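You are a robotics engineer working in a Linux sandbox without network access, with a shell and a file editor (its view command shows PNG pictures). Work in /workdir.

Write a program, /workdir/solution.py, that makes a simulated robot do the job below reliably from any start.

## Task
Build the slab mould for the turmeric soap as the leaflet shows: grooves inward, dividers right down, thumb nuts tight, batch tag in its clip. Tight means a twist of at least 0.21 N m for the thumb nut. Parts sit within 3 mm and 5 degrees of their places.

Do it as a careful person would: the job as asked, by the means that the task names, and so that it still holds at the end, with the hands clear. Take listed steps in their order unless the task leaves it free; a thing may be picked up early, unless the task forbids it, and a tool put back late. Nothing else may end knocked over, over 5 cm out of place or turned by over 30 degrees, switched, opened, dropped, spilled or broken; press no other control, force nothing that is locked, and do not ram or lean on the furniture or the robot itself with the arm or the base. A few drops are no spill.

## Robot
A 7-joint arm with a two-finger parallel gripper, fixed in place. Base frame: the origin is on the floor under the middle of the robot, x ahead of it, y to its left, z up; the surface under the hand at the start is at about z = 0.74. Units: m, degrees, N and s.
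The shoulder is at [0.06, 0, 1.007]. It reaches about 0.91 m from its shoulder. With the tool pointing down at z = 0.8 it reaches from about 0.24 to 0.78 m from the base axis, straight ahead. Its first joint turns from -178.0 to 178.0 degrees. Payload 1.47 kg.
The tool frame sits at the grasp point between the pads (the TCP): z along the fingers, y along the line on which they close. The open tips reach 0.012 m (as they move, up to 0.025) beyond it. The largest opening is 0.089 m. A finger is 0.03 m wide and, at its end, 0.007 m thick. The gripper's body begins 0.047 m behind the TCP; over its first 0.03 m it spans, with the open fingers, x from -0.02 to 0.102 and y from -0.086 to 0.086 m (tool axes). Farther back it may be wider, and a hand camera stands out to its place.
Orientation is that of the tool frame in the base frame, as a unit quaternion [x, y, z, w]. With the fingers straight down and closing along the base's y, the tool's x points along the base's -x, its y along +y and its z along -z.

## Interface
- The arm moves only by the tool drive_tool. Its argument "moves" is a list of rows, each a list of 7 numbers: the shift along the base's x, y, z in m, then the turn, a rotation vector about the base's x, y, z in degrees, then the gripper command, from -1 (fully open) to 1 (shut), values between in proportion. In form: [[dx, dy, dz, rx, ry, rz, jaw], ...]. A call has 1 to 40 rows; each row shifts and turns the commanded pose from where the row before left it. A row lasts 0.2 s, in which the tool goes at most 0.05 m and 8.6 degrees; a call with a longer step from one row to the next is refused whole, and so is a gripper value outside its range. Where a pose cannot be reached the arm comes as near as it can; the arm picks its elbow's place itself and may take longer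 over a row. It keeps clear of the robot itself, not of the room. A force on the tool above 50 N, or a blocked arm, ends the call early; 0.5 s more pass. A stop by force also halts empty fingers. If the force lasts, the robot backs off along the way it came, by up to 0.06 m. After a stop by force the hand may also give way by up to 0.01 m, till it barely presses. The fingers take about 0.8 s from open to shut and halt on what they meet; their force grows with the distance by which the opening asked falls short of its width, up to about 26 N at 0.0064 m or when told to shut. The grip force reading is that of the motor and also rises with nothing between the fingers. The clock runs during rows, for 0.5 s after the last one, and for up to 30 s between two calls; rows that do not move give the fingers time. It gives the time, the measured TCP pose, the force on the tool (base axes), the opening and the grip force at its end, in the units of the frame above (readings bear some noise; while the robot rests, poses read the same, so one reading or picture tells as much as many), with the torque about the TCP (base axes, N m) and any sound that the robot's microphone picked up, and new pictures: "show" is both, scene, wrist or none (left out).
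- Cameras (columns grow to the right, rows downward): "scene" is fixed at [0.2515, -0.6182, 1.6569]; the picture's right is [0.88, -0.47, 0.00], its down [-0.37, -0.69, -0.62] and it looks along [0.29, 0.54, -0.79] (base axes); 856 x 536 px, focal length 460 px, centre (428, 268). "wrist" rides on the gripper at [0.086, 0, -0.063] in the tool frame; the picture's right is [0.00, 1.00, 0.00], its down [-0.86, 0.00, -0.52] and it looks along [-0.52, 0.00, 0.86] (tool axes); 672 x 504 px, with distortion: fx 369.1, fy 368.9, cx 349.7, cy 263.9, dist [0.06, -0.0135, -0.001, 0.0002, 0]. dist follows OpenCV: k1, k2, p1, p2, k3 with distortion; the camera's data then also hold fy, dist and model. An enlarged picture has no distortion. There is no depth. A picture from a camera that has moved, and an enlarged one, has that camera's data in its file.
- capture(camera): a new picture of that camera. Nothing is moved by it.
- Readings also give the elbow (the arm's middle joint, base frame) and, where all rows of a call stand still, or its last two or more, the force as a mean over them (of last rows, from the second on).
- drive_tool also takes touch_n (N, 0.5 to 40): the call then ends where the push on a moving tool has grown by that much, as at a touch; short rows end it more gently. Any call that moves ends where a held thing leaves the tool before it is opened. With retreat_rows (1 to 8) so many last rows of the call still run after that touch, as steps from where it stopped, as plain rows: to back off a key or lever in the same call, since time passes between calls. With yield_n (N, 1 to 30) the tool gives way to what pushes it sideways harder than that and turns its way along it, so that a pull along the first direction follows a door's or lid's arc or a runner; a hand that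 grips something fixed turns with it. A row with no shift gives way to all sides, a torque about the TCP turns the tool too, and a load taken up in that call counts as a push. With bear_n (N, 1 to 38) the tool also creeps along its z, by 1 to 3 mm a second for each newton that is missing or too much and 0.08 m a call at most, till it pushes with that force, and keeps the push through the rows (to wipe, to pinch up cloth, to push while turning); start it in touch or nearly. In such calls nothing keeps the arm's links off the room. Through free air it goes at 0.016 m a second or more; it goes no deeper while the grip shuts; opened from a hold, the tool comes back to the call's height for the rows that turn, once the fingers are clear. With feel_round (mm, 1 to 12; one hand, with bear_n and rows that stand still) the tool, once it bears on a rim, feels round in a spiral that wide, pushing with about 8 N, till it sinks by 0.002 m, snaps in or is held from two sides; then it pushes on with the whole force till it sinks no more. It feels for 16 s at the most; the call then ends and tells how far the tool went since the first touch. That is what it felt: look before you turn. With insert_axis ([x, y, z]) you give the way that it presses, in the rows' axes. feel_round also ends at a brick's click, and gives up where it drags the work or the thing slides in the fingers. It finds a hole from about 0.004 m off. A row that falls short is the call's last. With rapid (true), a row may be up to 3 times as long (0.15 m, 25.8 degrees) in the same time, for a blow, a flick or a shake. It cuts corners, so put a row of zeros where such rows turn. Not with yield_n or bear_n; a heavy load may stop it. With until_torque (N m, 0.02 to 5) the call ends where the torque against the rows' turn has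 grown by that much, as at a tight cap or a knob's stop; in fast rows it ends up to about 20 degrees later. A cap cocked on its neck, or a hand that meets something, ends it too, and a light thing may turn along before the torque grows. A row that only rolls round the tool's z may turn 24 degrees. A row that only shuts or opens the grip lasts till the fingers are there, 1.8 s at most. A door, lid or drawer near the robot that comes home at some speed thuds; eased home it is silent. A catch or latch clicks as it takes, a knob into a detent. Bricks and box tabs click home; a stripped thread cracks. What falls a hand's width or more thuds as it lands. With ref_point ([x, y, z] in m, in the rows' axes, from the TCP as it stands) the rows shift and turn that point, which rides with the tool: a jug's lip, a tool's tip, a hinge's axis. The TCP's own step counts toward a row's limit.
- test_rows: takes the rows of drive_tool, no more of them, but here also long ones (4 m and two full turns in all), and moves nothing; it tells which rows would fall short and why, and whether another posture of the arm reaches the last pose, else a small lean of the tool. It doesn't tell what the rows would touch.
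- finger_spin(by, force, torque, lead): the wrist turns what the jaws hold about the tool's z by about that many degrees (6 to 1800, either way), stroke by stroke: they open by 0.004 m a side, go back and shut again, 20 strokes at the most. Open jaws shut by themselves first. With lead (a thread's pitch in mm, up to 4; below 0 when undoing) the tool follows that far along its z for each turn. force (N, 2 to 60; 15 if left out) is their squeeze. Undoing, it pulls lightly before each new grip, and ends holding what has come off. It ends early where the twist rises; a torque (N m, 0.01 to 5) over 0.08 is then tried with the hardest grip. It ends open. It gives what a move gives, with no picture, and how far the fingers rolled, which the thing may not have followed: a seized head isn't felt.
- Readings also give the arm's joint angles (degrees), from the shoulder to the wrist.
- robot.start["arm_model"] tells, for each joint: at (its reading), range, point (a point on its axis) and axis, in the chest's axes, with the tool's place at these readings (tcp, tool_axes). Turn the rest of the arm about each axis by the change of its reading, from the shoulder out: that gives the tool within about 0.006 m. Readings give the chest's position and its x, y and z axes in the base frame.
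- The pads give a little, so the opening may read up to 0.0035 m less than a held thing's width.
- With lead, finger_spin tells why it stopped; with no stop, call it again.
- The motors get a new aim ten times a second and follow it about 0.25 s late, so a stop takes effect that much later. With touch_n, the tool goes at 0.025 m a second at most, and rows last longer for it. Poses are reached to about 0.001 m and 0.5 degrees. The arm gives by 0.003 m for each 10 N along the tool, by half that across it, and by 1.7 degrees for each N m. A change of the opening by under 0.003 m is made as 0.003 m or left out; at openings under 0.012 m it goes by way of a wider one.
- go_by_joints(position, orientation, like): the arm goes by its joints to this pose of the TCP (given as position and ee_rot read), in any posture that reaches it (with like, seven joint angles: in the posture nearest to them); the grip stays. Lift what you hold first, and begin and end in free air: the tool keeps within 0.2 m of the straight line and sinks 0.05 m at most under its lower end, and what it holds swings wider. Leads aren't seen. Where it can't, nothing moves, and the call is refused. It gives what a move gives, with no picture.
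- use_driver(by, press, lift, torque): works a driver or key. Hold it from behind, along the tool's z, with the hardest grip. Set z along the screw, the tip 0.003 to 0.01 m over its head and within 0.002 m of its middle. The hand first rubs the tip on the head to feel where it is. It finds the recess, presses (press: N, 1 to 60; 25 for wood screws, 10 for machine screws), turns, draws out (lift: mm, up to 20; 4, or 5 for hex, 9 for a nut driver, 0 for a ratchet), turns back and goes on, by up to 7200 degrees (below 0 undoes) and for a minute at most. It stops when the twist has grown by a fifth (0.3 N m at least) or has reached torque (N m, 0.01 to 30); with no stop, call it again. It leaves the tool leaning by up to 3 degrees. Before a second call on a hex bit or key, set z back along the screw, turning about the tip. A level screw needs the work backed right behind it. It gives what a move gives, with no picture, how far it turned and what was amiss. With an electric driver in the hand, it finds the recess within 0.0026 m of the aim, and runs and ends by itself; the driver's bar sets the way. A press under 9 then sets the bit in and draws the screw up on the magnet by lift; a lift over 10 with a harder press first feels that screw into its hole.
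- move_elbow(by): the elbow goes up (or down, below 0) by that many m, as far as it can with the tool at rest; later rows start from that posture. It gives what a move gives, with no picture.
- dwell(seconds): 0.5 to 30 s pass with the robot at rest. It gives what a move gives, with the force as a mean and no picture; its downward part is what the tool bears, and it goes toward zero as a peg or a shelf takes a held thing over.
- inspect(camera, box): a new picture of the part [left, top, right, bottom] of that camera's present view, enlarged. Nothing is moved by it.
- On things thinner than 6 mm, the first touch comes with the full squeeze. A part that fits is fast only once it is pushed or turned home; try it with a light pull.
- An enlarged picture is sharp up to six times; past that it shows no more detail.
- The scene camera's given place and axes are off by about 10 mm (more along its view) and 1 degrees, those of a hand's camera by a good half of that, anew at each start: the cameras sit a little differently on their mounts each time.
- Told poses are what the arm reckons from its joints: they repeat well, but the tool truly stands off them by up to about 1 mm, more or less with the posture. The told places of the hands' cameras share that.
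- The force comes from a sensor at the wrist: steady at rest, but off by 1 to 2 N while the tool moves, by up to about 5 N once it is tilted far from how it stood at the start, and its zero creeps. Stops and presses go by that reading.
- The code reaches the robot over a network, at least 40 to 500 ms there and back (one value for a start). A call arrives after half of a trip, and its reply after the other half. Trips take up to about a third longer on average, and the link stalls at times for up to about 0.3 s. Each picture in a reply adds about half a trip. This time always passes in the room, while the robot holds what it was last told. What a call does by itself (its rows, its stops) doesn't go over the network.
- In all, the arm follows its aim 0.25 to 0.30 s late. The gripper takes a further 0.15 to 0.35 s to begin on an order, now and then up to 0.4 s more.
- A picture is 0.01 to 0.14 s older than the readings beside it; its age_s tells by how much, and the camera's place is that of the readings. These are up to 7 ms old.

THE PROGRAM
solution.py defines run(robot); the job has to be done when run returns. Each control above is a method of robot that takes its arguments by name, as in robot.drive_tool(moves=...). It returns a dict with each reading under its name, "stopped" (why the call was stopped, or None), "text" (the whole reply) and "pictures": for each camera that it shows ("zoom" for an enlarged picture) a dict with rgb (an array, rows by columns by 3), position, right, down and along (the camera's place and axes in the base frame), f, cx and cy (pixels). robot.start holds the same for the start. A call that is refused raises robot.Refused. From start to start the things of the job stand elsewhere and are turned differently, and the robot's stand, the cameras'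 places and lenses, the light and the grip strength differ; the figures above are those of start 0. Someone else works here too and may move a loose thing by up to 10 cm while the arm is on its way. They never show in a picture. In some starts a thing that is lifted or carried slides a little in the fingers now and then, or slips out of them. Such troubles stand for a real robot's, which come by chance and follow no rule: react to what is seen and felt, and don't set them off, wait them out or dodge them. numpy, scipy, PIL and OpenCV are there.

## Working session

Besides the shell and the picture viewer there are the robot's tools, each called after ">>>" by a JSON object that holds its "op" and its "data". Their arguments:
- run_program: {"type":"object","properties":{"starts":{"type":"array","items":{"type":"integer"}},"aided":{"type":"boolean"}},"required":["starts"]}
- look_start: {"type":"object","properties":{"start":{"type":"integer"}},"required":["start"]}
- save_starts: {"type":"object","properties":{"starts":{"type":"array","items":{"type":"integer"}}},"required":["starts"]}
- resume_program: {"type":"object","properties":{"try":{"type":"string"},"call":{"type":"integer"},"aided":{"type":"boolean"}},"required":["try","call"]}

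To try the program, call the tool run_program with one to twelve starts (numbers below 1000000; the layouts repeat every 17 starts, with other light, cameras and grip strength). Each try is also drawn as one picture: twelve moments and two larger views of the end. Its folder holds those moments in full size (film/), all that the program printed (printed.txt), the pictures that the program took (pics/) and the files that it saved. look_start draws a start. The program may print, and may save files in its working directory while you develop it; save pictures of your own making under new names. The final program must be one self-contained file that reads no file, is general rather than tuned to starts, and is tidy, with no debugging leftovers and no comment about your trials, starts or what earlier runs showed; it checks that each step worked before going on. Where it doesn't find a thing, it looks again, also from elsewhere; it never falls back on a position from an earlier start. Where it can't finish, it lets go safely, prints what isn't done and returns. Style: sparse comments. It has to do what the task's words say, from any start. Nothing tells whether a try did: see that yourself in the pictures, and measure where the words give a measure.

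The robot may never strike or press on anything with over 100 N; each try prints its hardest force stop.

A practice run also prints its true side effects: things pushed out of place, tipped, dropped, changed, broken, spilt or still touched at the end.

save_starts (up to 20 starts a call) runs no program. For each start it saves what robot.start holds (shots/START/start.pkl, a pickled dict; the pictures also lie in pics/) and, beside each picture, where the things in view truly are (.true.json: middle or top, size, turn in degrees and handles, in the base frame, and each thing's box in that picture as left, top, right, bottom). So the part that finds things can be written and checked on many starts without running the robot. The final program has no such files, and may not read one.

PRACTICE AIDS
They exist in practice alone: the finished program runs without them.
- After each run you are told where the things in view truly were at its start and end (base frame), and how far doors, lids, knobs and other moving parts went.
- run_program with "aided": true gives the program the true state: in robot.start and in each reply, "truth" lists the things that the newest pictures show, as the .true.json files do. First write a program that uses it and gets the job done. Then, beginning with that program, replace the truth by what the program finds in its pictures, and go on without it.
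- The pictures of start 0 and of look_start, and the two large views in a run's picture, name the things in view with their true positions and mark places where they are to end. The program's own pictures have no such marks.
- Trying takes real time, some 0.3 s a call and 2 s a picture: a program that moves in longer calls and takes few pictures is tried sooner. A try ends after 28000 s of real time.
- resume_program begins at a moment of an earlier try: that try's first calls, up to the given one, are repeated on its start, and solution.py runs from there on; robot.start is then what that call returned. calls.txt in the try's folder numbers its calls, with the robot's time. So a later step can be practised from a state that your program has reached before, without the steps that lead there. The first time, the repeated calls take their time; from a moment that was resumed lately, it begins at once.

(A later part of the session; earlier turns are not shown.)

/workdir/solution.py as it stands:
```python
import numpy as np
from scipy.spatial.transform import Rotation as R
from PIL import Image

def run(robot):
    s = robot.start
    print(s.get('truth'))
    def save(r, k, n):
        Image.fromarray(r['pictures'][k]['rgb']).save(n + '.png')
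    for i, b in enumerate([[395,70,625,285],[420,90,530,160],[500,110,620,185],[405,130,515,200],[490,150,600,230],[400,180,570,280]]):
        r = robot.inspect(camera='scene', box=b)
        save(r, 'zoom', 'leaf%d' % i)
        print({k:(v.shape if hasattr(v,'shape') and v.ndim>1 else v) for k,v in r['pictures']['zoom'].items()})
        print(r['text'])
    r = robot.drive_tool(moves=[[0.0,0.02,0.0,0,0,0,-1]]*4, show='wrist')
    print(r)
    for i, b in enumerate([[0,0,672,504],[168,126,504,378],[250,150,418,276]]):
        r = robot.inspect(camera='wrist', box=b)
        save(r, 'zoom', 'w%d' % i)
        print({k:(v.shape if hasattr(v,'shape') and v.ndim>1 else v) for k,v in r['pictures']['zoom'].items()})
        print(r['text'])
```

View /workdir/pics/leaf.png

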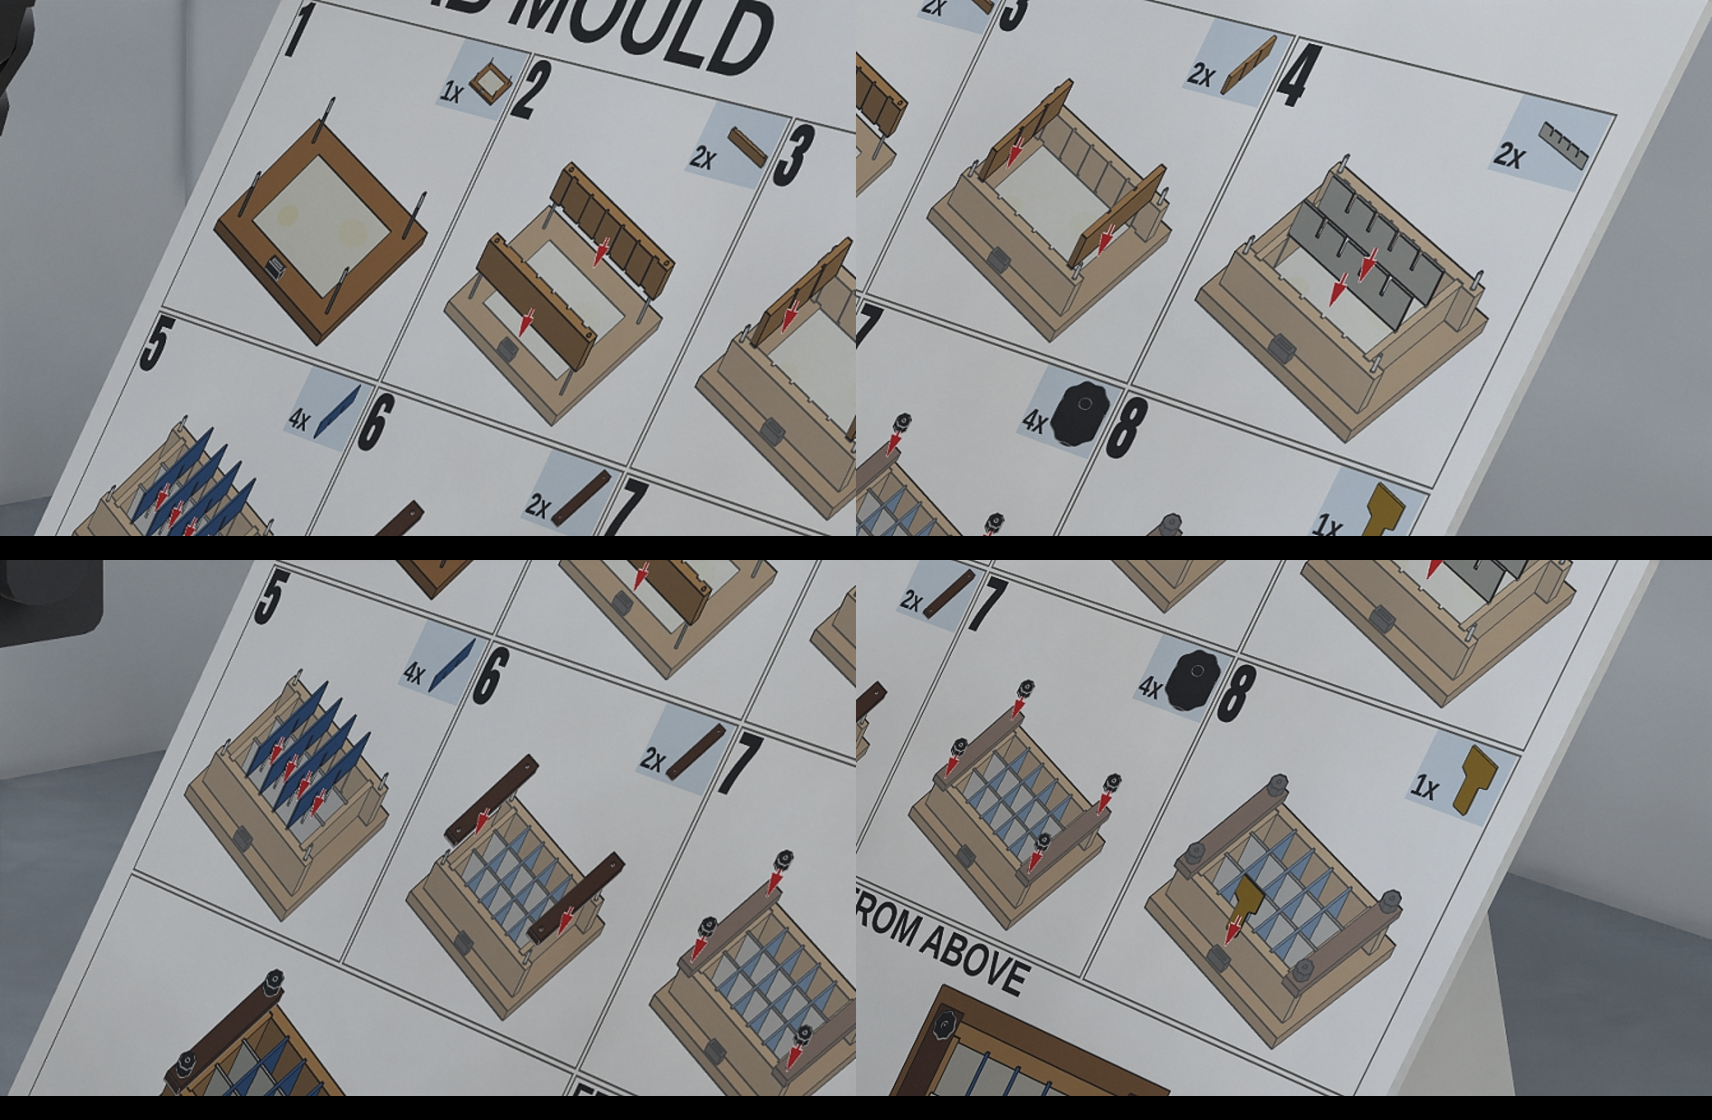

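View /workdir/runs/002_start5/leaf5.png

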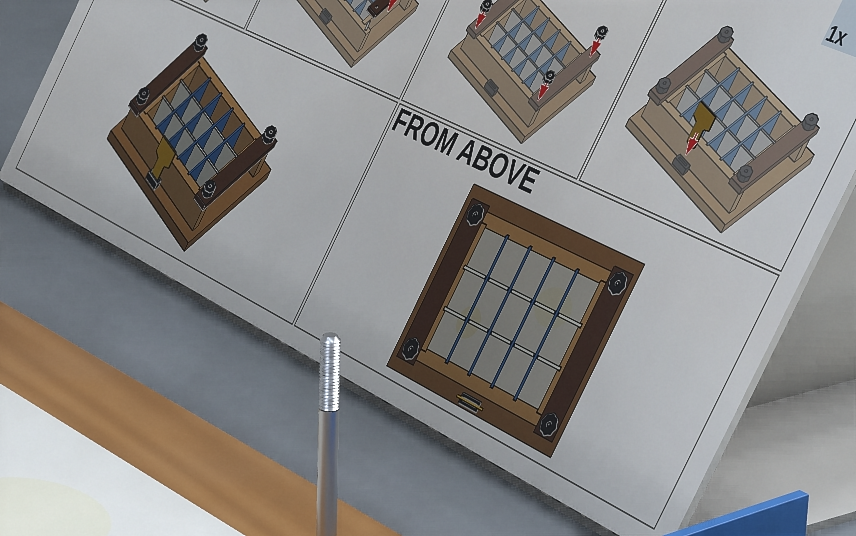

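View /workdir/runs/002_start5/w0.png

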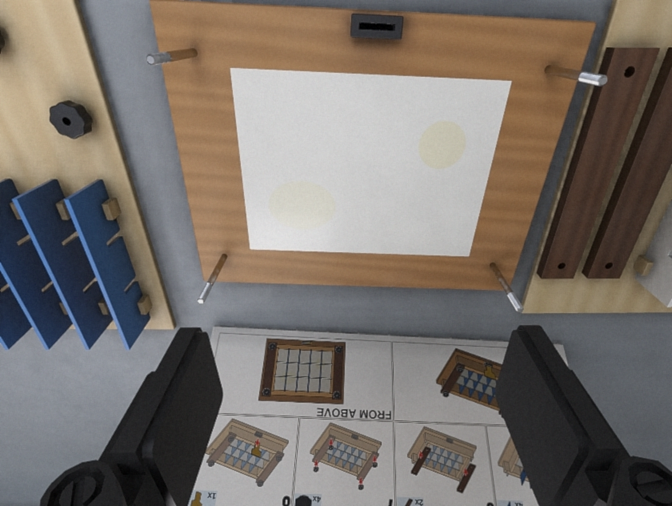

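View /workdir/runs/002_start5/film.png

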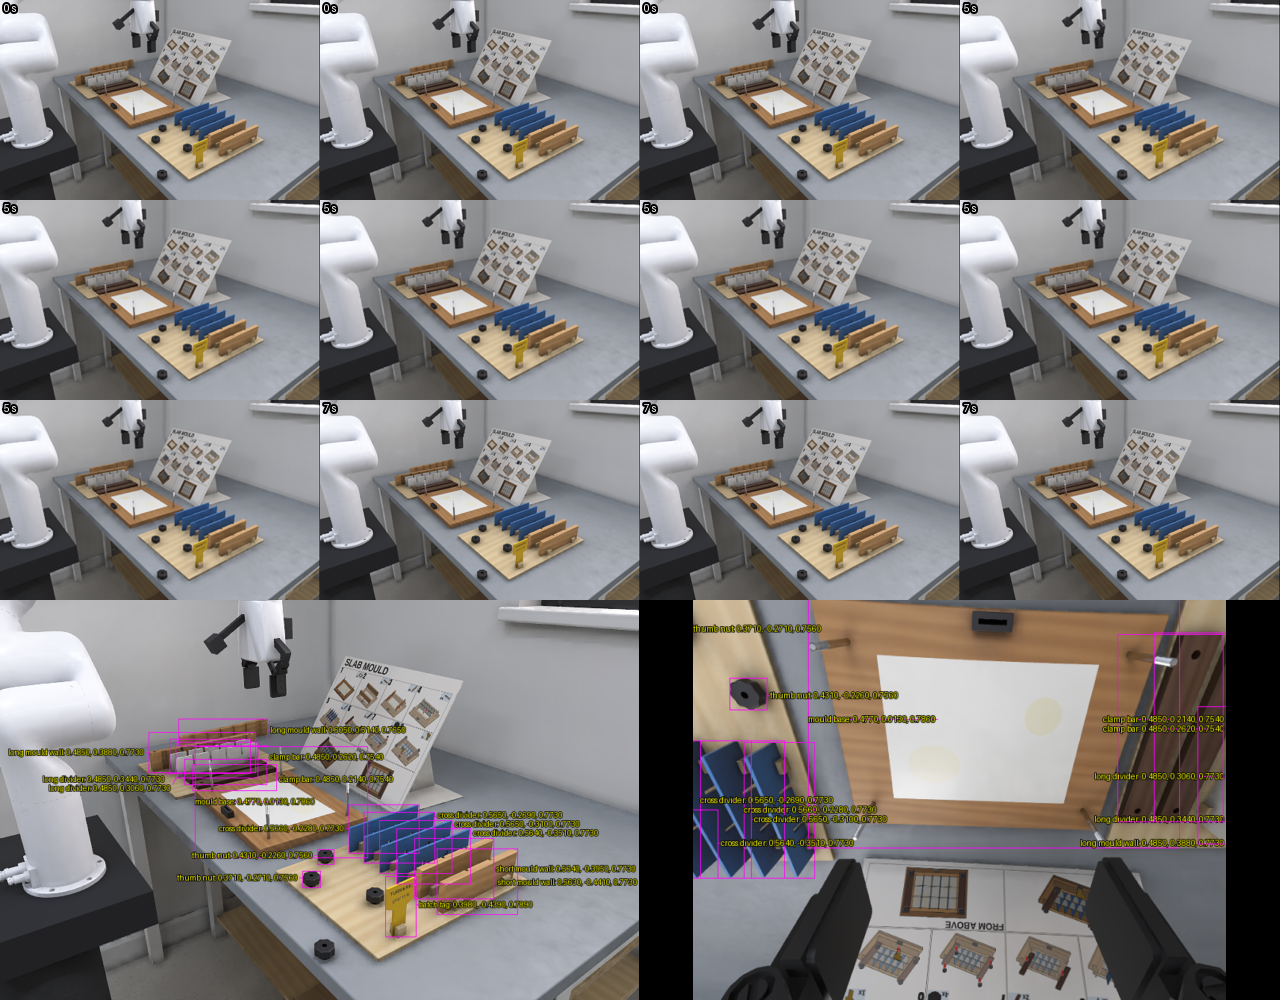

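```bash
mkdir -p /workdir/dev; cd /workdir; cat > dev/mini.py <<'EOF'
import numpy as np, pickle, time
from scipy.spatial.transform import Rotation as R
from PIL import Image

def tool(yaw, tilt=0.0):
    # yaw: direction of tool x (camera side); tilt about tool y
    return R.from_euler('z', yaw, degrees=True) * R.from_euler('x', 180, degrees=True) * R.from_euler('y', tilt, degrees=True)

class Arm:
    def __init__(s, robot):
        s.robot = robot; s.r = robot.start; s.jaw = -1; s.shots = []
    @property
    def p(s): return np.array(s.r['position'])
    @property
    def R(s): return R.from_quat(s.r['ee_rot'])
    def say(s, tag=''):
        r = s.r
        print(tag, r['time_s'], r['position'], r['ee_rot'], 'F', r['wrist_force'], r['ft_torque'], 'w', r['gripper_width'], r['grip_force'], r['joint angles'], r['stopped'])
    def go(s, p, Rt=None, jaw=None, step=0.04, **kw):
        if jaw is not None: s.jaw = jaw
        d = np.array(p) - s.p
        rv = np.zeros(3) if Rt is None else (Rt * s.R.inv()).as_rotvec(degrees=True)
        n = int(max(1, np.ceil(np.linalg.norm(d) / step), np.ceil(np.linalg.norm(rv) / 8)))
        s.r = s.robot.drive_tool(moves=[[*map(float, d / n), *map(float, rv / n), float(s.jaw)]] * n, **kw)
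        return s.r
    def joints(s, p, Rt, like=None):
        az = np.degrees(np.arctan2(p[1], p[0]))
        kw = {} if like is None else dict(like=like)
        s.r = s.robot.go_by_joints(position=list(map(float, p)), orientation=list(map(float, Rt.as_quat())), **kw)
    def shot(s, name, box=None, cam='wrist'):
        if box is None: box = [0, 0, 672, 504]
        r = s.robot.inspect(camera=cam, box=[float(b) for b in box])
        z = r['pictures']['zoom']; z['name'] = name; z['tcp'] = s.r['position']; z['q'] = s.r['ee_rot']; z['j'] = s.r['joint angles']; z['w'] = s.r['gripper_width']
        s.shots.append(z); Image.fromarray(z['rgb']).save(name + '.png')
        return z
    def zoom(s, name, P, k, ref):
        d = np.array(P) - ref['position']
        x, y = d @ ref['right'] / (d @ ref['along']), d @ ref['down'] / (d @ ref['along'])
        r2 = x * x + y * y; g = 1 + 0.06 * r2 - 0.0135 * r2 * r2
        u, v = 349.7 + 369.1 * x * g, 263.9 + 368.9 * y * g
        w, h = 336 / k, 252 / k
        u = np.clip(u, w, 672 - w); v = np.clip(v, h, 504 - h)
        return s.shot(name, [u - w, v - h, u + w, v + h])
    def view(s, target, dist, yaw, tilt=0):
        Rt = tool(yaw, tilt)
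        cam = np.array(target) - dist * Rt.apply([-0.52, 0, 0.854])
        return cam - Rt.apply([0.087, 0, -0.063]), Rt
    def done(s):
        pickle.dump(s.shots, open('shots.pkl', 'wb'))
EOF
cat > dev/e2.py <<'EOF'
def run(robot):
    a = Arm(robot); a.say()
    B = np.array([0.512, 0.164, 0.76])
    c, s_ = np.cos(np.radians(-88)), np.sin(np.radians(-88))
    def b(x, y, z): return np.array([B[0] + c * x - s_ * y, B[1] + s_ * x + c * y, z])
    p, Rt = a.view(B, 0.33, 90)
    a.joints(p, Rt, like=[20, 0, 0, 90, 0, 90, -70]); a.say('j')
    print(a.r['text'])
    for i, (yaw, tilt) in enumerate([(90, 0), (45, 0), (0, 0), (-45, 10), (-90, 0), (-90, 31), (0, 25)]):
        p, Rt = a.view(B, 0.33, yaw, tilt)
        a.go(p, Rt); a.say('v%d' % i); print('  err', np.round((a.p - p) * 1000, 1), np.round((a.R * Rt.inv()).as_rotvec(degrees=True), 2))
        a.r = robot.dwell(seconds=1); print('  err', np.round((a.p - p) * 1000, 1), np.round((a.R * Rt.inv()).as_rotvec(degrees=True), 2))
        ref = a.shot('b%d' % i)
        if i in (0, 2, 5):
            for k, (x, y) in enumerate([(-1, -1), (-1, 1), (1, 1), (1, -1)]):
                a.zoom('b%d_s%d' % (i, k), b(0.13 * x, 0.088 * y, 0.79), 3, ref)
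        if i in (2, 5):
            a.zoom('b%d_clip' % i, b(0, -0.105, 0.765), 6, ref)
    def part(name, T, dist, yaw, tilt, zs):
        p, Rt = a.view(T, dist, yaw, tilt)
        a.go(p, Rt); a.say(name)
        a.r = robot.dwell(seconds=0.5)
        ref = a.shot(name)
        for k, (P, z) in enumerate(zs):
            a.zoom('%s_%d' % (name, k), P, z, ref)
    part('lw', [0.535, 0.53, 0.79], 0.28, -90, 31, [([0.535 + dx, 0.555, 0.798], 3) for dx in (-0.11, 0, 0.11)] + [([0.535 + dx, 0.475, 0.798], 3) for dx in (-0.07, 0.07)] + [([0.535 + dx, 0.388, 0.76], 3) for dx in (-0.07, 0.07)])
    part('lws', [0.535, 0.53, 0.79], 0.28, -90, -5, [([0.535 + dx, 0.52, 0.78], 2.5) for dx in (-0.09, 0.09)])
    part('lwe', [0.535, 0.52, 0.79], 0.28, 0, 0, [([0.65, 0.53, 0.78], 2.5)])
    part('cd', [0.585, -0.16, 0.79], 0.28, 0, 25, [([0.585 + dx, -0.244, 0.798], 3) for dx in (-0.04, 0.04)] + [([0.585, -0.07, 0.798], 2)])
    part('cds', [0.585, -0.16, 0.79], 0.30, 90, -5, [([0.585, -0.054, 0.77], 1.8), ([0.585, -0.25, 0.78], 2.5)])
    part('cdt', [0.5, -0.19, 0.79], 0.30, -90, -5, [([0.585, -0.25, 0.78], 1.8), ([0.42, -0.267, 0.79], 2.5), ([0.468, -0.042, 0.756], 6)])
    part('nut', [0.43, -0.15, 0.76], 0.25, -90, 31, [([0.468, -0.042, 0.756], 6), ([0.42, -0.267, 0.79], 3)])
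    a.done()
EOF
cat dev/mini.py dev/e2.py > solution.py
```

```text
(no output)
```

>>> {"op": "run_program", "data": {"starts": [6]}}

```text
start 6: the program ran to its end; ended at 78 s after 77 calls; force stops 0; side effects: none; picture: runs/003_start6/film.png
truly, at the start (base frame, m): mould base middle [0.512, 0.164, 0.786], turned -88.0 degrees; short mould wall middle [0.585, -0.221, 0.773], turned 0.0 degrees; long divider middle [0.535, 0.494, 0.773], turned 0.0 degrees; clamp bar middle [0.535, 0.412, 0.754], turned -90.0 degrees; long mould wall middle [0.535, 0.588, 0.773], turned 180.0 degrees; long mould wall middle [0.535, 0.538, 0.773], turned 180.0 degrees; long divider middle [0.535, 0.456, 0.773], turned 0.0 degrees; clamp bar middle [0.535, 0.364, 0.754], turned -90.0 degrees; short mould wall middle [0.585, -0.267, 0.773], turned 0.0 degrees; cross divider middle [0.585, -0.054, 0.773], turned 0.0 degrees; cross divider middle [0.585, -0.095, 0.773], turned 0.0 degrees; cross divider middle [0.585, -0.136, 0.773], turned 0.0 degrees; batch tag middle [0.42, -0.267, 0.789], turned 0.0 degrees; cross divider middle [0.585, -0.177, 0.773], turned 0.0 degrees; thumb nut middle [0.468, -0.042, 0.756], turned 34.0 degrees; thumb nut middle [0.376, -0.094, 0.756], turned -156.0 degrees
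truly, at the end (base frame, m): mould base middle [0.512, 0.164, 0.786], turned -88.0 degrees; short mould wall middle [0.585, -0.221, 0.773], turned 0.0 degrees; long divider middle [0.535, 0.494, 0.773], turned 0.0 degrees; clamp bar middle [0.535, 0.412, 0.754], turned -90.0 degrees; long mould wall middle [0.535, 0.588, 0.773], turned 180.0 degrees; long mould wall middle [0.535, 0.538, 0.773], turned 180.0 degrees; long divider middle [0.535, 0.456, 0.773], turned 0.0 degrees; clamp bar middle [0.535, 0.364, 0.754], turned -90.0 degrees; short mould wall middle [0.585, -0.267, 0.773], turned 0.0 degrees; cross divider middle [0.585, -0.054, 0.773], turned 0.0 degrees; cross divider middle [0.585, -0.095, 0.773], turned 0.0 degrees; cross divider middle [0.585, -0.136, 0.773], turned 0.0 degrees; batch tag middle [0.42, -0.267, 0.789], turned 0.0 degrees; cross divider middle [0.585, -0.177, 0.773], turned 0.0 degrees; thumb nut middle [0.468, -0.042, 0.756], turned 34.0 degrees; thumb nut middle [0.376, -0.094, 0.756], turned -156.0 degrees
, 69.5, -21.7] None
  err [-0.5  0.5  0.9] [-0.17 -0.19  0.18]
  err [-0.5  0.5  0.8] [-0.17 -0.19  0.39]
v2 12.9 [0.5964, 0.1637, 0.9786] [1.0, -0.003, 0.0, -0.002] F [0.0, 0.2, 0.0] [-0.04, -0.01, 0.0] w 0.0887 0.1 [24.1, 17.3, -8.4, 93.2, 2.8, 69.6, 15.5] None
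  err [-0.2 -0.3 -0.2] [ 0.23 -0.   -0.34]
  err [-0.3  0.1 -0.1] [ 0.11 -0.11 -0.23]
v3 18.8 [0.5436, 0.1316, 0.9894] [0.921, -0.38, 0.081, 0.033] F [0.4, 0.2, 0.2] [-0.03, 0.05, -0.02] w 0.0887 0.0 [29.9, 1.8, -11.2, 112.7, -9.7, 61.4, 68.0] None
  err [-0.4 -0.4 -0.8] [ 0.01 -0.06  0.16]
  err [-0.  -0.3 -0.3] [ 0.11 -0.1   0.17]
v4 22.7 [0.5127, 0.08, 0.9791] [-0.706, 0.708, -0.001, 0.001] F [0.0, 0.3, -0.1] [-0.02, -0.01, 0.0] w 0.0887 0.0 [25.0, -2.4, -14.7, 117.6, -0.7, 64.7, 100.8] None
  err [0.7 0.6 0.3] [-0.   -0.16 -0.16]
  err [0.9 0.4 0.1] [-0.08 -0.08 -0.  ]
v5 27.0 [0.5121, 0.2034, 0.9914] [-0.681, 0.682, -0.189, -0.189] F [-1.0, 0.1, 0.0] [-0.02, -0.16, 0.06] w 0.0887 0.1 [39.1, 17.9, -3.5, 91.6, -23.7, 89.8, 129.9] None
  err [ 0.1 -0.8  0.3] [-0.   -0.02 -0.08]
  err [ 0.  -0.8  0.3] [-0.   -0.02 -0.08]
v6 34.4 [0.4963, 0.1642, 0.9935] [0.976, 0.001, 0.216, 0.002] F [2.0, 0.0, 0.3] [0.0, 0.28, -0.01] w 0.0887 0.1 [40.8, -16.8, -16.2, 137.0, -24.2, 38.6, 40.6] None
  err [ 0.1  0.2 -0.6] [-0.25  0.04  0.06]
  err [ 0.4  0.2 -0.7] [-0.31  0.15 -0.19]
lw 39.2 [0.522, 0.447, 0.9776] [0.827, -0.502, 0.212, 0.138] F [0.3, 0.2, 0.3] [-0.01, 0.02, -0.05] w 0.0887 0.1 [55.8, 59.0, -5.5, 28.3, -22.1, 105.6, 111.3] None
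lws 45.5 [0.5334, 0.4562, 0.9603] [0.707, -0.706, -0.03, -0.032] F [0.2, 0.2, -0.1] [0.0, 0.02, 0.01] w 0.0887 0.0 [40.9, 36.3, 2.8, 68.3, 2.0, 72.0, 132.5] None
lwe 49.9 [0.5607, 0.4847, 0.9613] [0.91, -0.414, -0.019, -0.017] F [-0.1, 0.0, -0.5] [0.01, -0.02, 0.0] w 0.0887 0.0 [41.9, 64.5, 7.1, 18.2, -3.7, 96.4, 93.4] None
cd 57.2 [0.5638, -0.1578, 0.9739] [0.976, 0.001, 0.216, 0.0] F [1.8, 0.1, 0.0] [-0.01, 0.25, 0.0] w 0.0887 0.1 [3.6, -3.6, -22.7, 128.3, 12.6, 32.1, -28.8] None
cds 63.9 [0.5853, -0.0751, 0.9763] [0.707, 0.706, -0.031, 0.031] F [-0.4, 0.3, -0.4] [-0.05, -0.06, 0.0] w 0.0887 0.1 [7.8, 11.2, -15.3, 102.3, -2.2, 66.3, -96.2] None
cdt 71.6 [0.5, -0.2757, 0.9764] [-0.705, 0.708, 0.033, 0.031] F [0.1, 0.4, -0.1] [-0.06, 0.03, 0.0] w 0.0887 0.0 [4.0, 15.1, -42.5, 100.3, 14.8, 72.4, 47.5] None
nut 76.1 [0.4296, -0.1089, 0.9113] [0.682, -0.68, 0.192, 0.187] F [-0.8, 0.6, -0.1] [-0.08, -0.12, 0.04] w 0.0887 0.1 [20.4, -13.1, -21.0, 142.8, -43.7, 57.7, 116.5] None
```

```bash
cd /workdir; cat > dev/mont.py <<'EOF'
import sys
from PIL import Image, ImageDraw
out=sys.argv[1]; nc=int(sys.argv[2]); sc=float(sys.argv[3]); fs=sys.argv[4:]
ims=[Image.open(f).convert('RGB') for f in fs]
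ims=[i.resize((int(i.width*sc),int(i.height*sc)),Image.LANCZOS) if sc!=1 else i for i in ims]
w=max(i.width for i in ims); h=max(i.height for i in ims)
W=Image.new('RGB',(w*nc,h*((len(ims)+nc-1)//nc)))
for k,i in enumerate(ims):
    ImageDraw.Draw(i).text((3,3),'/'.join(fs[k].split('/')[-1:]),fill=(255,0,255))
    W.paste(i,(w*(k%nc),h*(k//nc)))
W.save(out)
EOF
head -22 runs/003_start6/printed.txt | cut -c1-200; cd runs/003_start6; python3 ../../dev/mont.py ../../pics/m.png 2 1 b5.png b5_s0.png b2_s1.png b5_clip.png;  python3 ../../dev/mont.py ../../pics/m2.png 2 1 lws.png lws_0.png lw_0.png lw_2.png
```

```text
 0.0 [0.3738, 0.1824, 1.0118] [0.0, 1.0, 0.0, 0.0] F [0.0, 0.0, 0.0] [0.0, 0.0, 0.0] w 0.0887 0.1 [58.4, -24.5, -24.0, 131.1, -10.2, 71.8, -140.4] None
j 2.4 [0.5126, 0.2489, 0.9785] [0.707, 0.708, 0.0, 0.002] F [0.0, 0.1, -0.2] [-0.01, -0.01, 0.0] w 0.0887 0.1 [25.4, 8.5, 3.8, 104.7, -0.9, 66.8, -60.6] None
time_s: 2.4
position: [0.5126, 0.2489, 0.9785]
ee_rot: [0.707, 0.708, 0.0, 0.002]
wrist_force: [0.0, 0.1, -0.2]
ft_torque: [-0.01, -0.01, 0.0]
gripper_width: 0.0887
grip_force: 0.1
joint angles: [25.4, 8.5, 3.8, 104.7, -0.9, 66.8, -60.6]
elbow: [0.145, 0.0439, 1.2889]
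chest position: [0.0, -0.0, 1.007]
chest axes: [[1.0, 0.0, 0.0], [0.0, 1.0, 0.0], [0.0, 0.0, 1.0]]
v0 3.2 [0.5119, 0.2477, 0.9791] [0.709, 0.705, -0.001, -0.002] F [-0.1, 0.1, 0.0] [-0.02, -0.02, 0.0] w 0.0887 0.0 [25.2, 8.4, 3.7, 104.7, -0.4, 67.0, -60.7] None
  err [-0.1 -0.9  0.3] [ 0.08  0.24 -0.32]
  err [-0.1 -0.7  0.3] [ 0.08  0.24 -0.32]
v1 8.8 [0.5713, 0.2243, 0.9797] [0.923, 0.384, 0.001, 0.002] F [0.0, 0.0, 0.0] [-0.01, 0.0, 0.0] w 0.0887 0.0 [25.1, 16.6, -1.6, 93.8, 0.3, 69.5, -21.7] None
  err [-0.5  0.5  0.9] [-0.17 -0.19  0.18]
  err [-0.5  0.5  0.8] [-0.17 -0.19  0.39]
v2 12.9 [0.5964, 0.1637, 0.9786] [1.0, -0.003, 0.0, -0.002] F [0.0, 0.2, 0.0] [-0.04, -0.01, 0.0] w 0.0887 0.1 [24.1, 17.3, -8.4, 93.2, 2.8, 69.6, 15.5] None
  err [-0.2 -0.3 -0.2] [ 0.23 -0.   -0.34]
  err [-0.3  0.1 -0.1] [ 0.11 -0.11 -0.23]
```

View /workdir/pics/m.png

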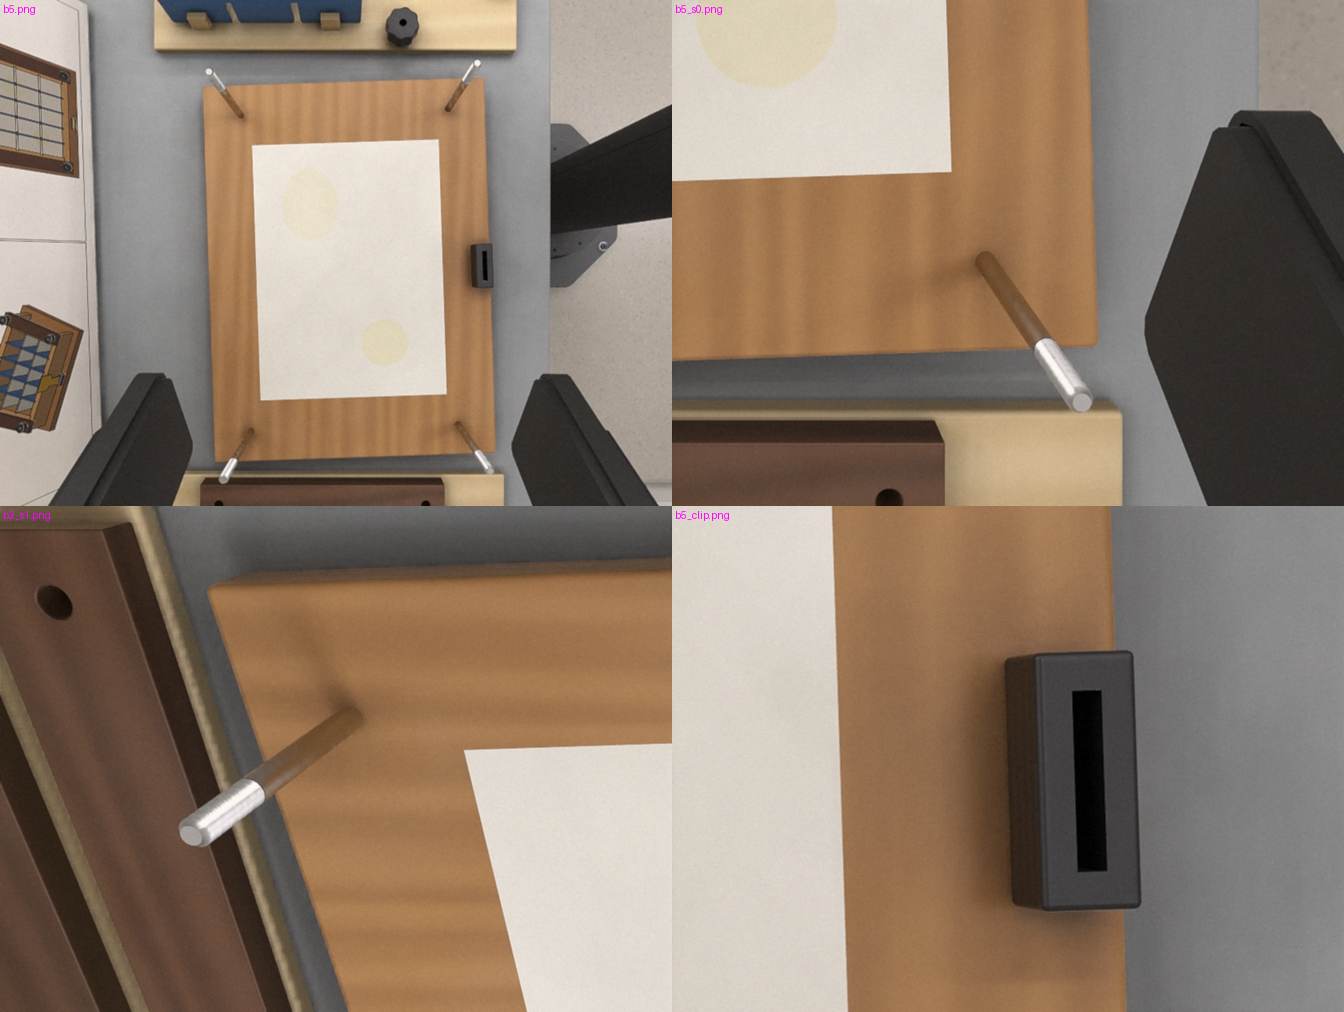

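View /workdir/pics/m2.png

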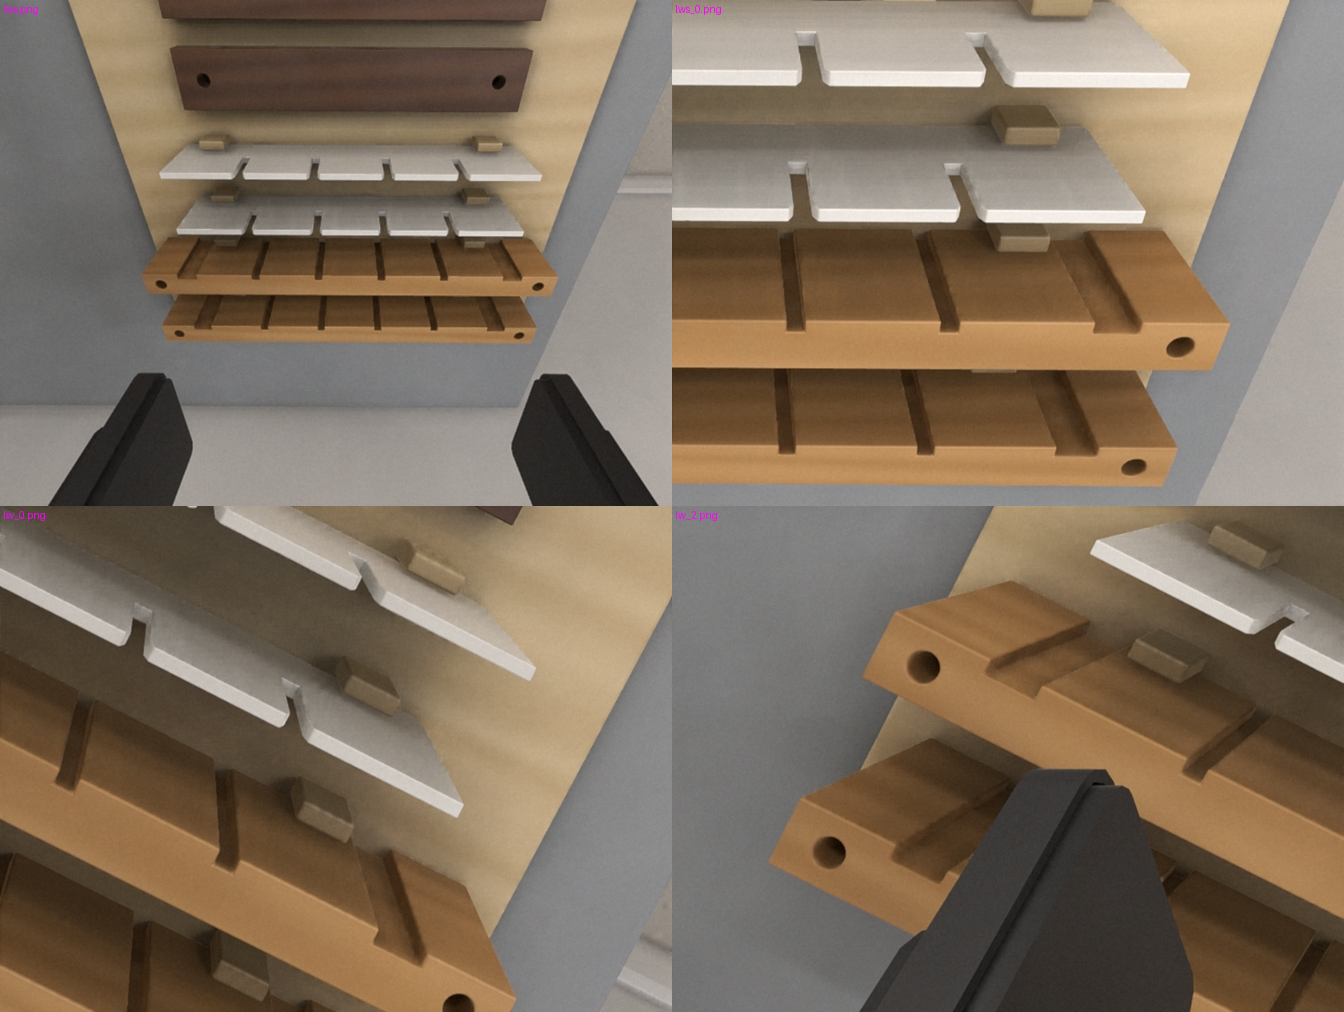

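```bash
cd /workdir/runs/003_start6; python3 ../../dev/mont.py ../../pics/m.png 2 1 cd.png cd_0.png cds_0.png cds_1.png;  python3 ../../dev/mont.py ../../pics/m2.png 2 1 cdt.png cdt_1.png cdt_2.png nut_0.png
```

```text
(no output)
```

View /workdir/pics/m.png

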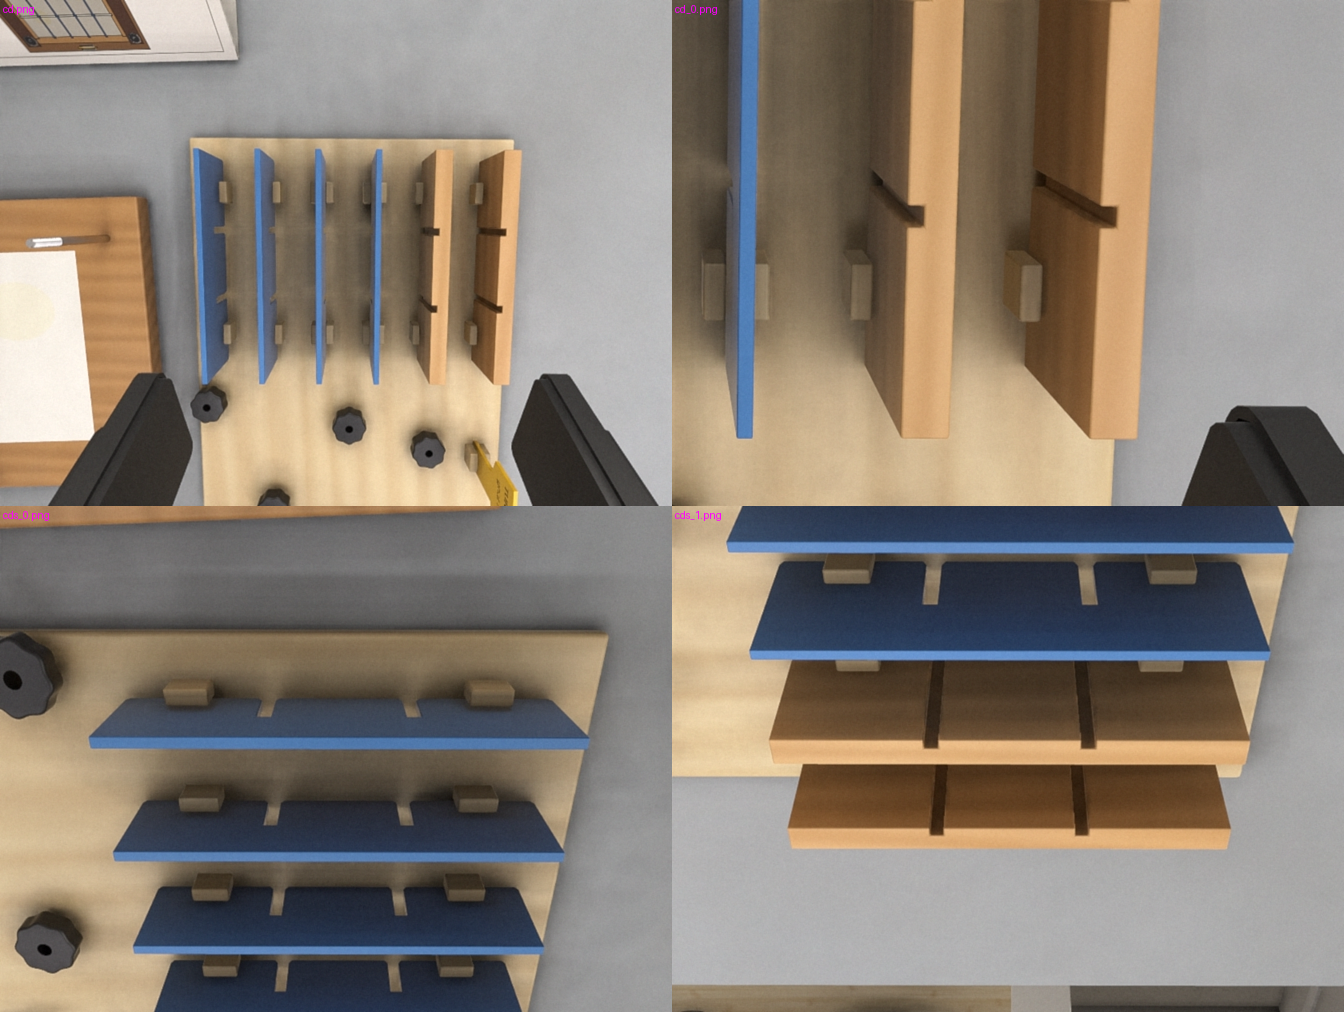

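View /workdir/pics/m2.png

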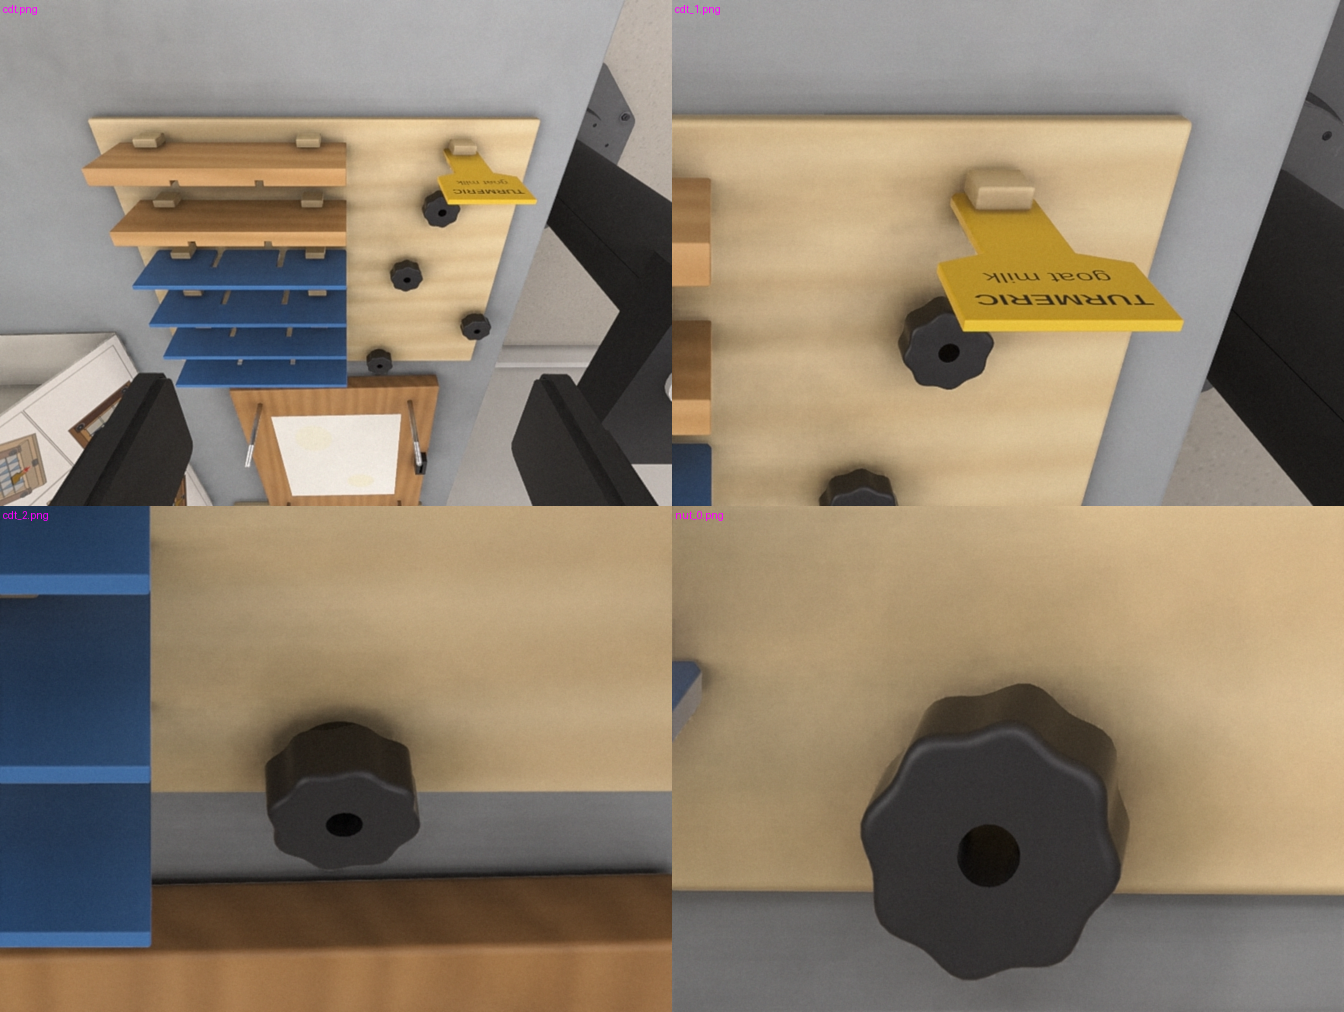

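```bash
cd /workdir; cat > dev/cal0.py <<'EOF'
import numpy as np, pickle, cv2
from scipy.spatial.transform import Rotation as R
from scipy.optimize import least_squares
from scipy.ndimage import map_coordinates
S={s['name']:s for s in pickle.load(open('runs/003_start6/shots.pkl','rb'))}
def campose(s,h):
    M=np.array([s['right'],s['down'],s['along']]).T
    u,_,vt=np.linalg.svd(M); M=u@vt
    return s['position']+M@h[:3], M@R.from_rotvec(h[3:6]).as_matrix()
def proj(s,h,P):
    c,M=campose(s,h); d=(P-c)@M
    return np.stack([s['cx']+s['f']*d[...,0]/d[...,2], s['cy']+s['f']*d[...,1]/d[...,2]],-1)
def corners(s):
    im=s['rgb'].astype(np.float32)
    m=((im.min(2)>150)&(im[...,2]>0.6*im[...,0])).astype(np.uint8)
    m=cv2.morphologyEx(m,cv2.MORPH_OPEN,np.ones((9,9)))
    n,l=cv2.connectedComponents(m); k=l[264,349]
    c=max(cv2.findContours((l==k).astype(np.uint8),0,1)[0],key=len)
    q=cv2.approxPolyDP(cv2.convexHull(c),12,True)[:,0].astype(float)
    assert len(q)==4,q
    g=im[...,2]; lines=[]
    for i in range(4):
        a,b=q[i],q[(i+1)%4]; t=(b-a)/np.linalg.norm(b-a); nn=np.array([-t[1],t[0]])
        P=a+np.linspace(.1,.9,60)[:,None]*(b-a); o=np.arange(-7,7.01,.25)
        X=P[:,None]+o[None,:,None]*nn
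        v=map_coordinates(g,[X[...,1],X[...,0]],order=1); d=np.abs(np.diff(v,axis=1)); oo=(o[1:]+o[:-1])/2
        d=np.maximum(d-0.3*d.max(1,keepdims=True),0); e=(d*oo).sum(1)/d.sum(1)
        Q=P+e[:,None]*nn
        vx,vy,x0,y0=cv2.fitLine(Q.astype(np.float32),cv2.DIST_HUBER,0,.01,.01)[:,0]
        lines.append(np.array([-vy,vx,vy*x0-vx*y0]))
    out=[]
    for i in range(4):
        x=np.cross(lines[i-1],lines[i]); out.append(x[:2]/x[2])
    return np.array(out)+0.5
def sheet(p):
    x,y,yaw,z,L,W=p
    c,s=np.cos(yaw),np.sin(yaw)
    return np.array([[x+c*a*L/2-s*b*W/2,y+s*a*L/2+c*b*W/2,z] for a,b in((-1,-1),(1,-1),(1,1),(-1,1))])
names=['b%d'%i for i in range(7)]
p0=np.r_[np.zeros(6),0.512,0.164,np.radians(-88),0.758,0.215,0.157]
C={}
for n in names:
    c=corners(S[n]); e=proj(S[n],p0[:6],sheet(p0[6:]))
    C[n]=c[[np.argmin(np.linalg.norm(c-k,axis=1)) for k in e]]
def res(p): return np.concatenate([(proj(S[n],p[:6],sheet(p[6:]))-C[n]).ravel() for n in names])
r=least_squares(res,p0,x_scale=1e-3); H=r.x[:6]; SH=r.x[6:]
if __name__=='__main__':
    print(r.x[:3]*1000,np.degrees(r.x[3:6]),r.x[6:],np.degrees(r.x[8])); print(np.round(r.fun.reshape(7,8),2))
    J=r.jac; print('sd',np.sqrt(np.diag(np.linalg.inv(J.T@J)))*0.2*1000)
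    for n in names:
        s=S[n]; Rt=R.from_quat(s['q']); print(n,np.round(Rt.inv().apply(s['position']-s['tcp'])*1000,2), np.round(Rt.inv().apply(s['along']),4),np.round(Rt.inv().apply(s['right']),4))
EOF
python3 dev/cal0.py
```

```text
[-1.35140501 -2.78114769 -3.97011667] [ 0.052544    0.10201961 -0.08013464] [ 0.51239931  0.1643365  -1.53868915  0.76018131  0.2247952   0.1644524 ] -88.16039436791668
[[-0.15  0.03 -0.1   0.1   0.02  0.01 -0.07 -0.05]
 [ 0.16  0.08  0.23  0.07  0.37  0.13  0.32  0.01]
 [-0.21  0.15 -0.03  0.09 -0.1   0.13 -0.23  0.24]
 [-0.15 -0.24 -0.07 -0.21 -0.14 -0.09 -0.11 -0.18]
 [ 0.07 -0.08  0.17 -0.08  0.07 -0.08  0.07 -0.15]
 [ 0.17  0.06  0.07  0.09  0.09  0.13  0.06  0.05]
 [-0.14 -0.24 -0.27 -0.13 -0.12  0.07  0.01  0.08]]
sd [ 0.5322332   0.35439673 13.76334308  0.77903798  1.45087125  3.26225315
  0.04031058  0.05198222  3.47300713  0.17652798  9.28700158  6.78918775]
b0 [ 87.09  -0.16 -62.38] [-0.5168  0.0012  0.8561] [ 8.e-04  1.e+00 -9.e-04]
b1 [ 8.707e+01 -5.000e-02 -6.247e+01] [-5.162e-01 -3.000e-04  8.565e-01] [-3.e-04  1.e+00  1.e-04]
b2 [ 8.723e+01 -7.000e-02 -6.233e+01] [-5.169e-01  3.000e-04  8.561e-01] [ 3.e-04  1.e+00 -1.e-04]
b3 [ 8.707e+01 -5.000e-02 -6.264e+01] [-5.176e-01  6.000e-04  8.556e-01] [1.5e-03 1.0e+00 1.0e-04]
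b4 [ 8.689e+01  1.000e-02 -6.278e+01] [-5.167e-01 -4.000e-04  8.562e-01] [-2.e-04  1.e+00  4.e-04]
b5 [ 87.01  -0.09 -62.87] [-5.168e-01 -5.000e-04  8.561e-01] [-6.e-04  1.e+00  2.e-04]
b6 [ 87.23   0.24 -63.2 ] [-0.516  -0.0012  0.8566] [-0.      1.      0.0013]
```

```bash
cd /workdir; cat > dev/e3.py <<'EOF'
def run(robot):
    a = Arm(robot); a.say()
    B = np.array([0.512, 0.164, 0.76])
    p, Rt = a.view(B, 0.33, 90)
    a.joints(p, Rt, like=[20, 0, 0, 90, 0, 90, -70]); a.say('j')
    for i, (d, yaw, tilt) in enumerate([(0.22, 90, 25), (0.3, 90, 25), (0.45, 90, 25), (0.5, 0, 25), (0.24, 0, 25), (0.24, -90, 25), (0.45, -90, 0)]):
        p, Rt = a.view(B, d, yaw, tilt)
        a.go(p, Rt); a.r = robot.dwell(seconds=1); a.say('v%d' % i)
        a.shot('c%d' % i)
    T = np.array([0.512, 0.164, 0.87]); Rt = tool(0)
    a.go(T, Rt)
    def rep(tag):
        print(tag, a.r['time_s'], np.round((a.p - T) * 1000, 1), np.round((a.R * Rt.inv()).as_rotvec(degrees=True), 2), a.r['joint angles'], a.r['wrist_force'])
    rep('arr')
    for k in range(4):
        a.r = robot.dwell(seconds=1); rep('dwell')
    def row(d, n=1, tag=''):
        a.r = robot.drive_tool(moves=[list(d) + [a.jaw]] + [[0, 0, 0, 0, 0, 0, a.jaw]] * (n - 1)); rep(tag + str(d))
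    for k in range(3): row([0, 0, 0, 0, 0, 0])
    for k in range(6): row([0, 0.0003, 0, 0, 0, 0])
    for k in range(6): row([0, -0.0003, 0, 0, 0, 0], 4)
    for k in range(6): row([0.0003, 0, 0, 0, 0, 0], 4)
    for k in range(6): row([0, 0, 0, 0, 0, 0.15], 4)
    for k in range(6): row([0, 0, 0, 0, 0, -0.15], 4)
    for k in range(6): row([0, 0, -0.005, 0, 0, 0], 1)
    for k, j in enumerate([-1, -0.5, 0, 0.3, 0.5, 0.7, 0.85, 1]):
        a.jaw = j; a.go(a.p); a.say('jaw %s' % j); a.r = robot.dwell(seconds=1); a.say(); a.shot('jaw%d' % k)
    a.go(a.p + [0, 0, -0.04]); a.say()
    a.go(a.p + [0, 0, -0.06], step=0.002, touch_n=3); a.say('touch'); print(a.r['text'])
    a.r = robot.dwell(seconds=1); a.say(); a.shot('touch')
    row([0, 0, 0, 0, 0, 0], 3)
    for k in range(4): row([0, 0, 0.0005, 0, 0, 0], 3)
    a.go(a.p + [0, 0, 0.1]); a.say()
    a.done()
EOF
cat dev/mini.py dev/e3.py > solution.py
```

```text
(no output)
```

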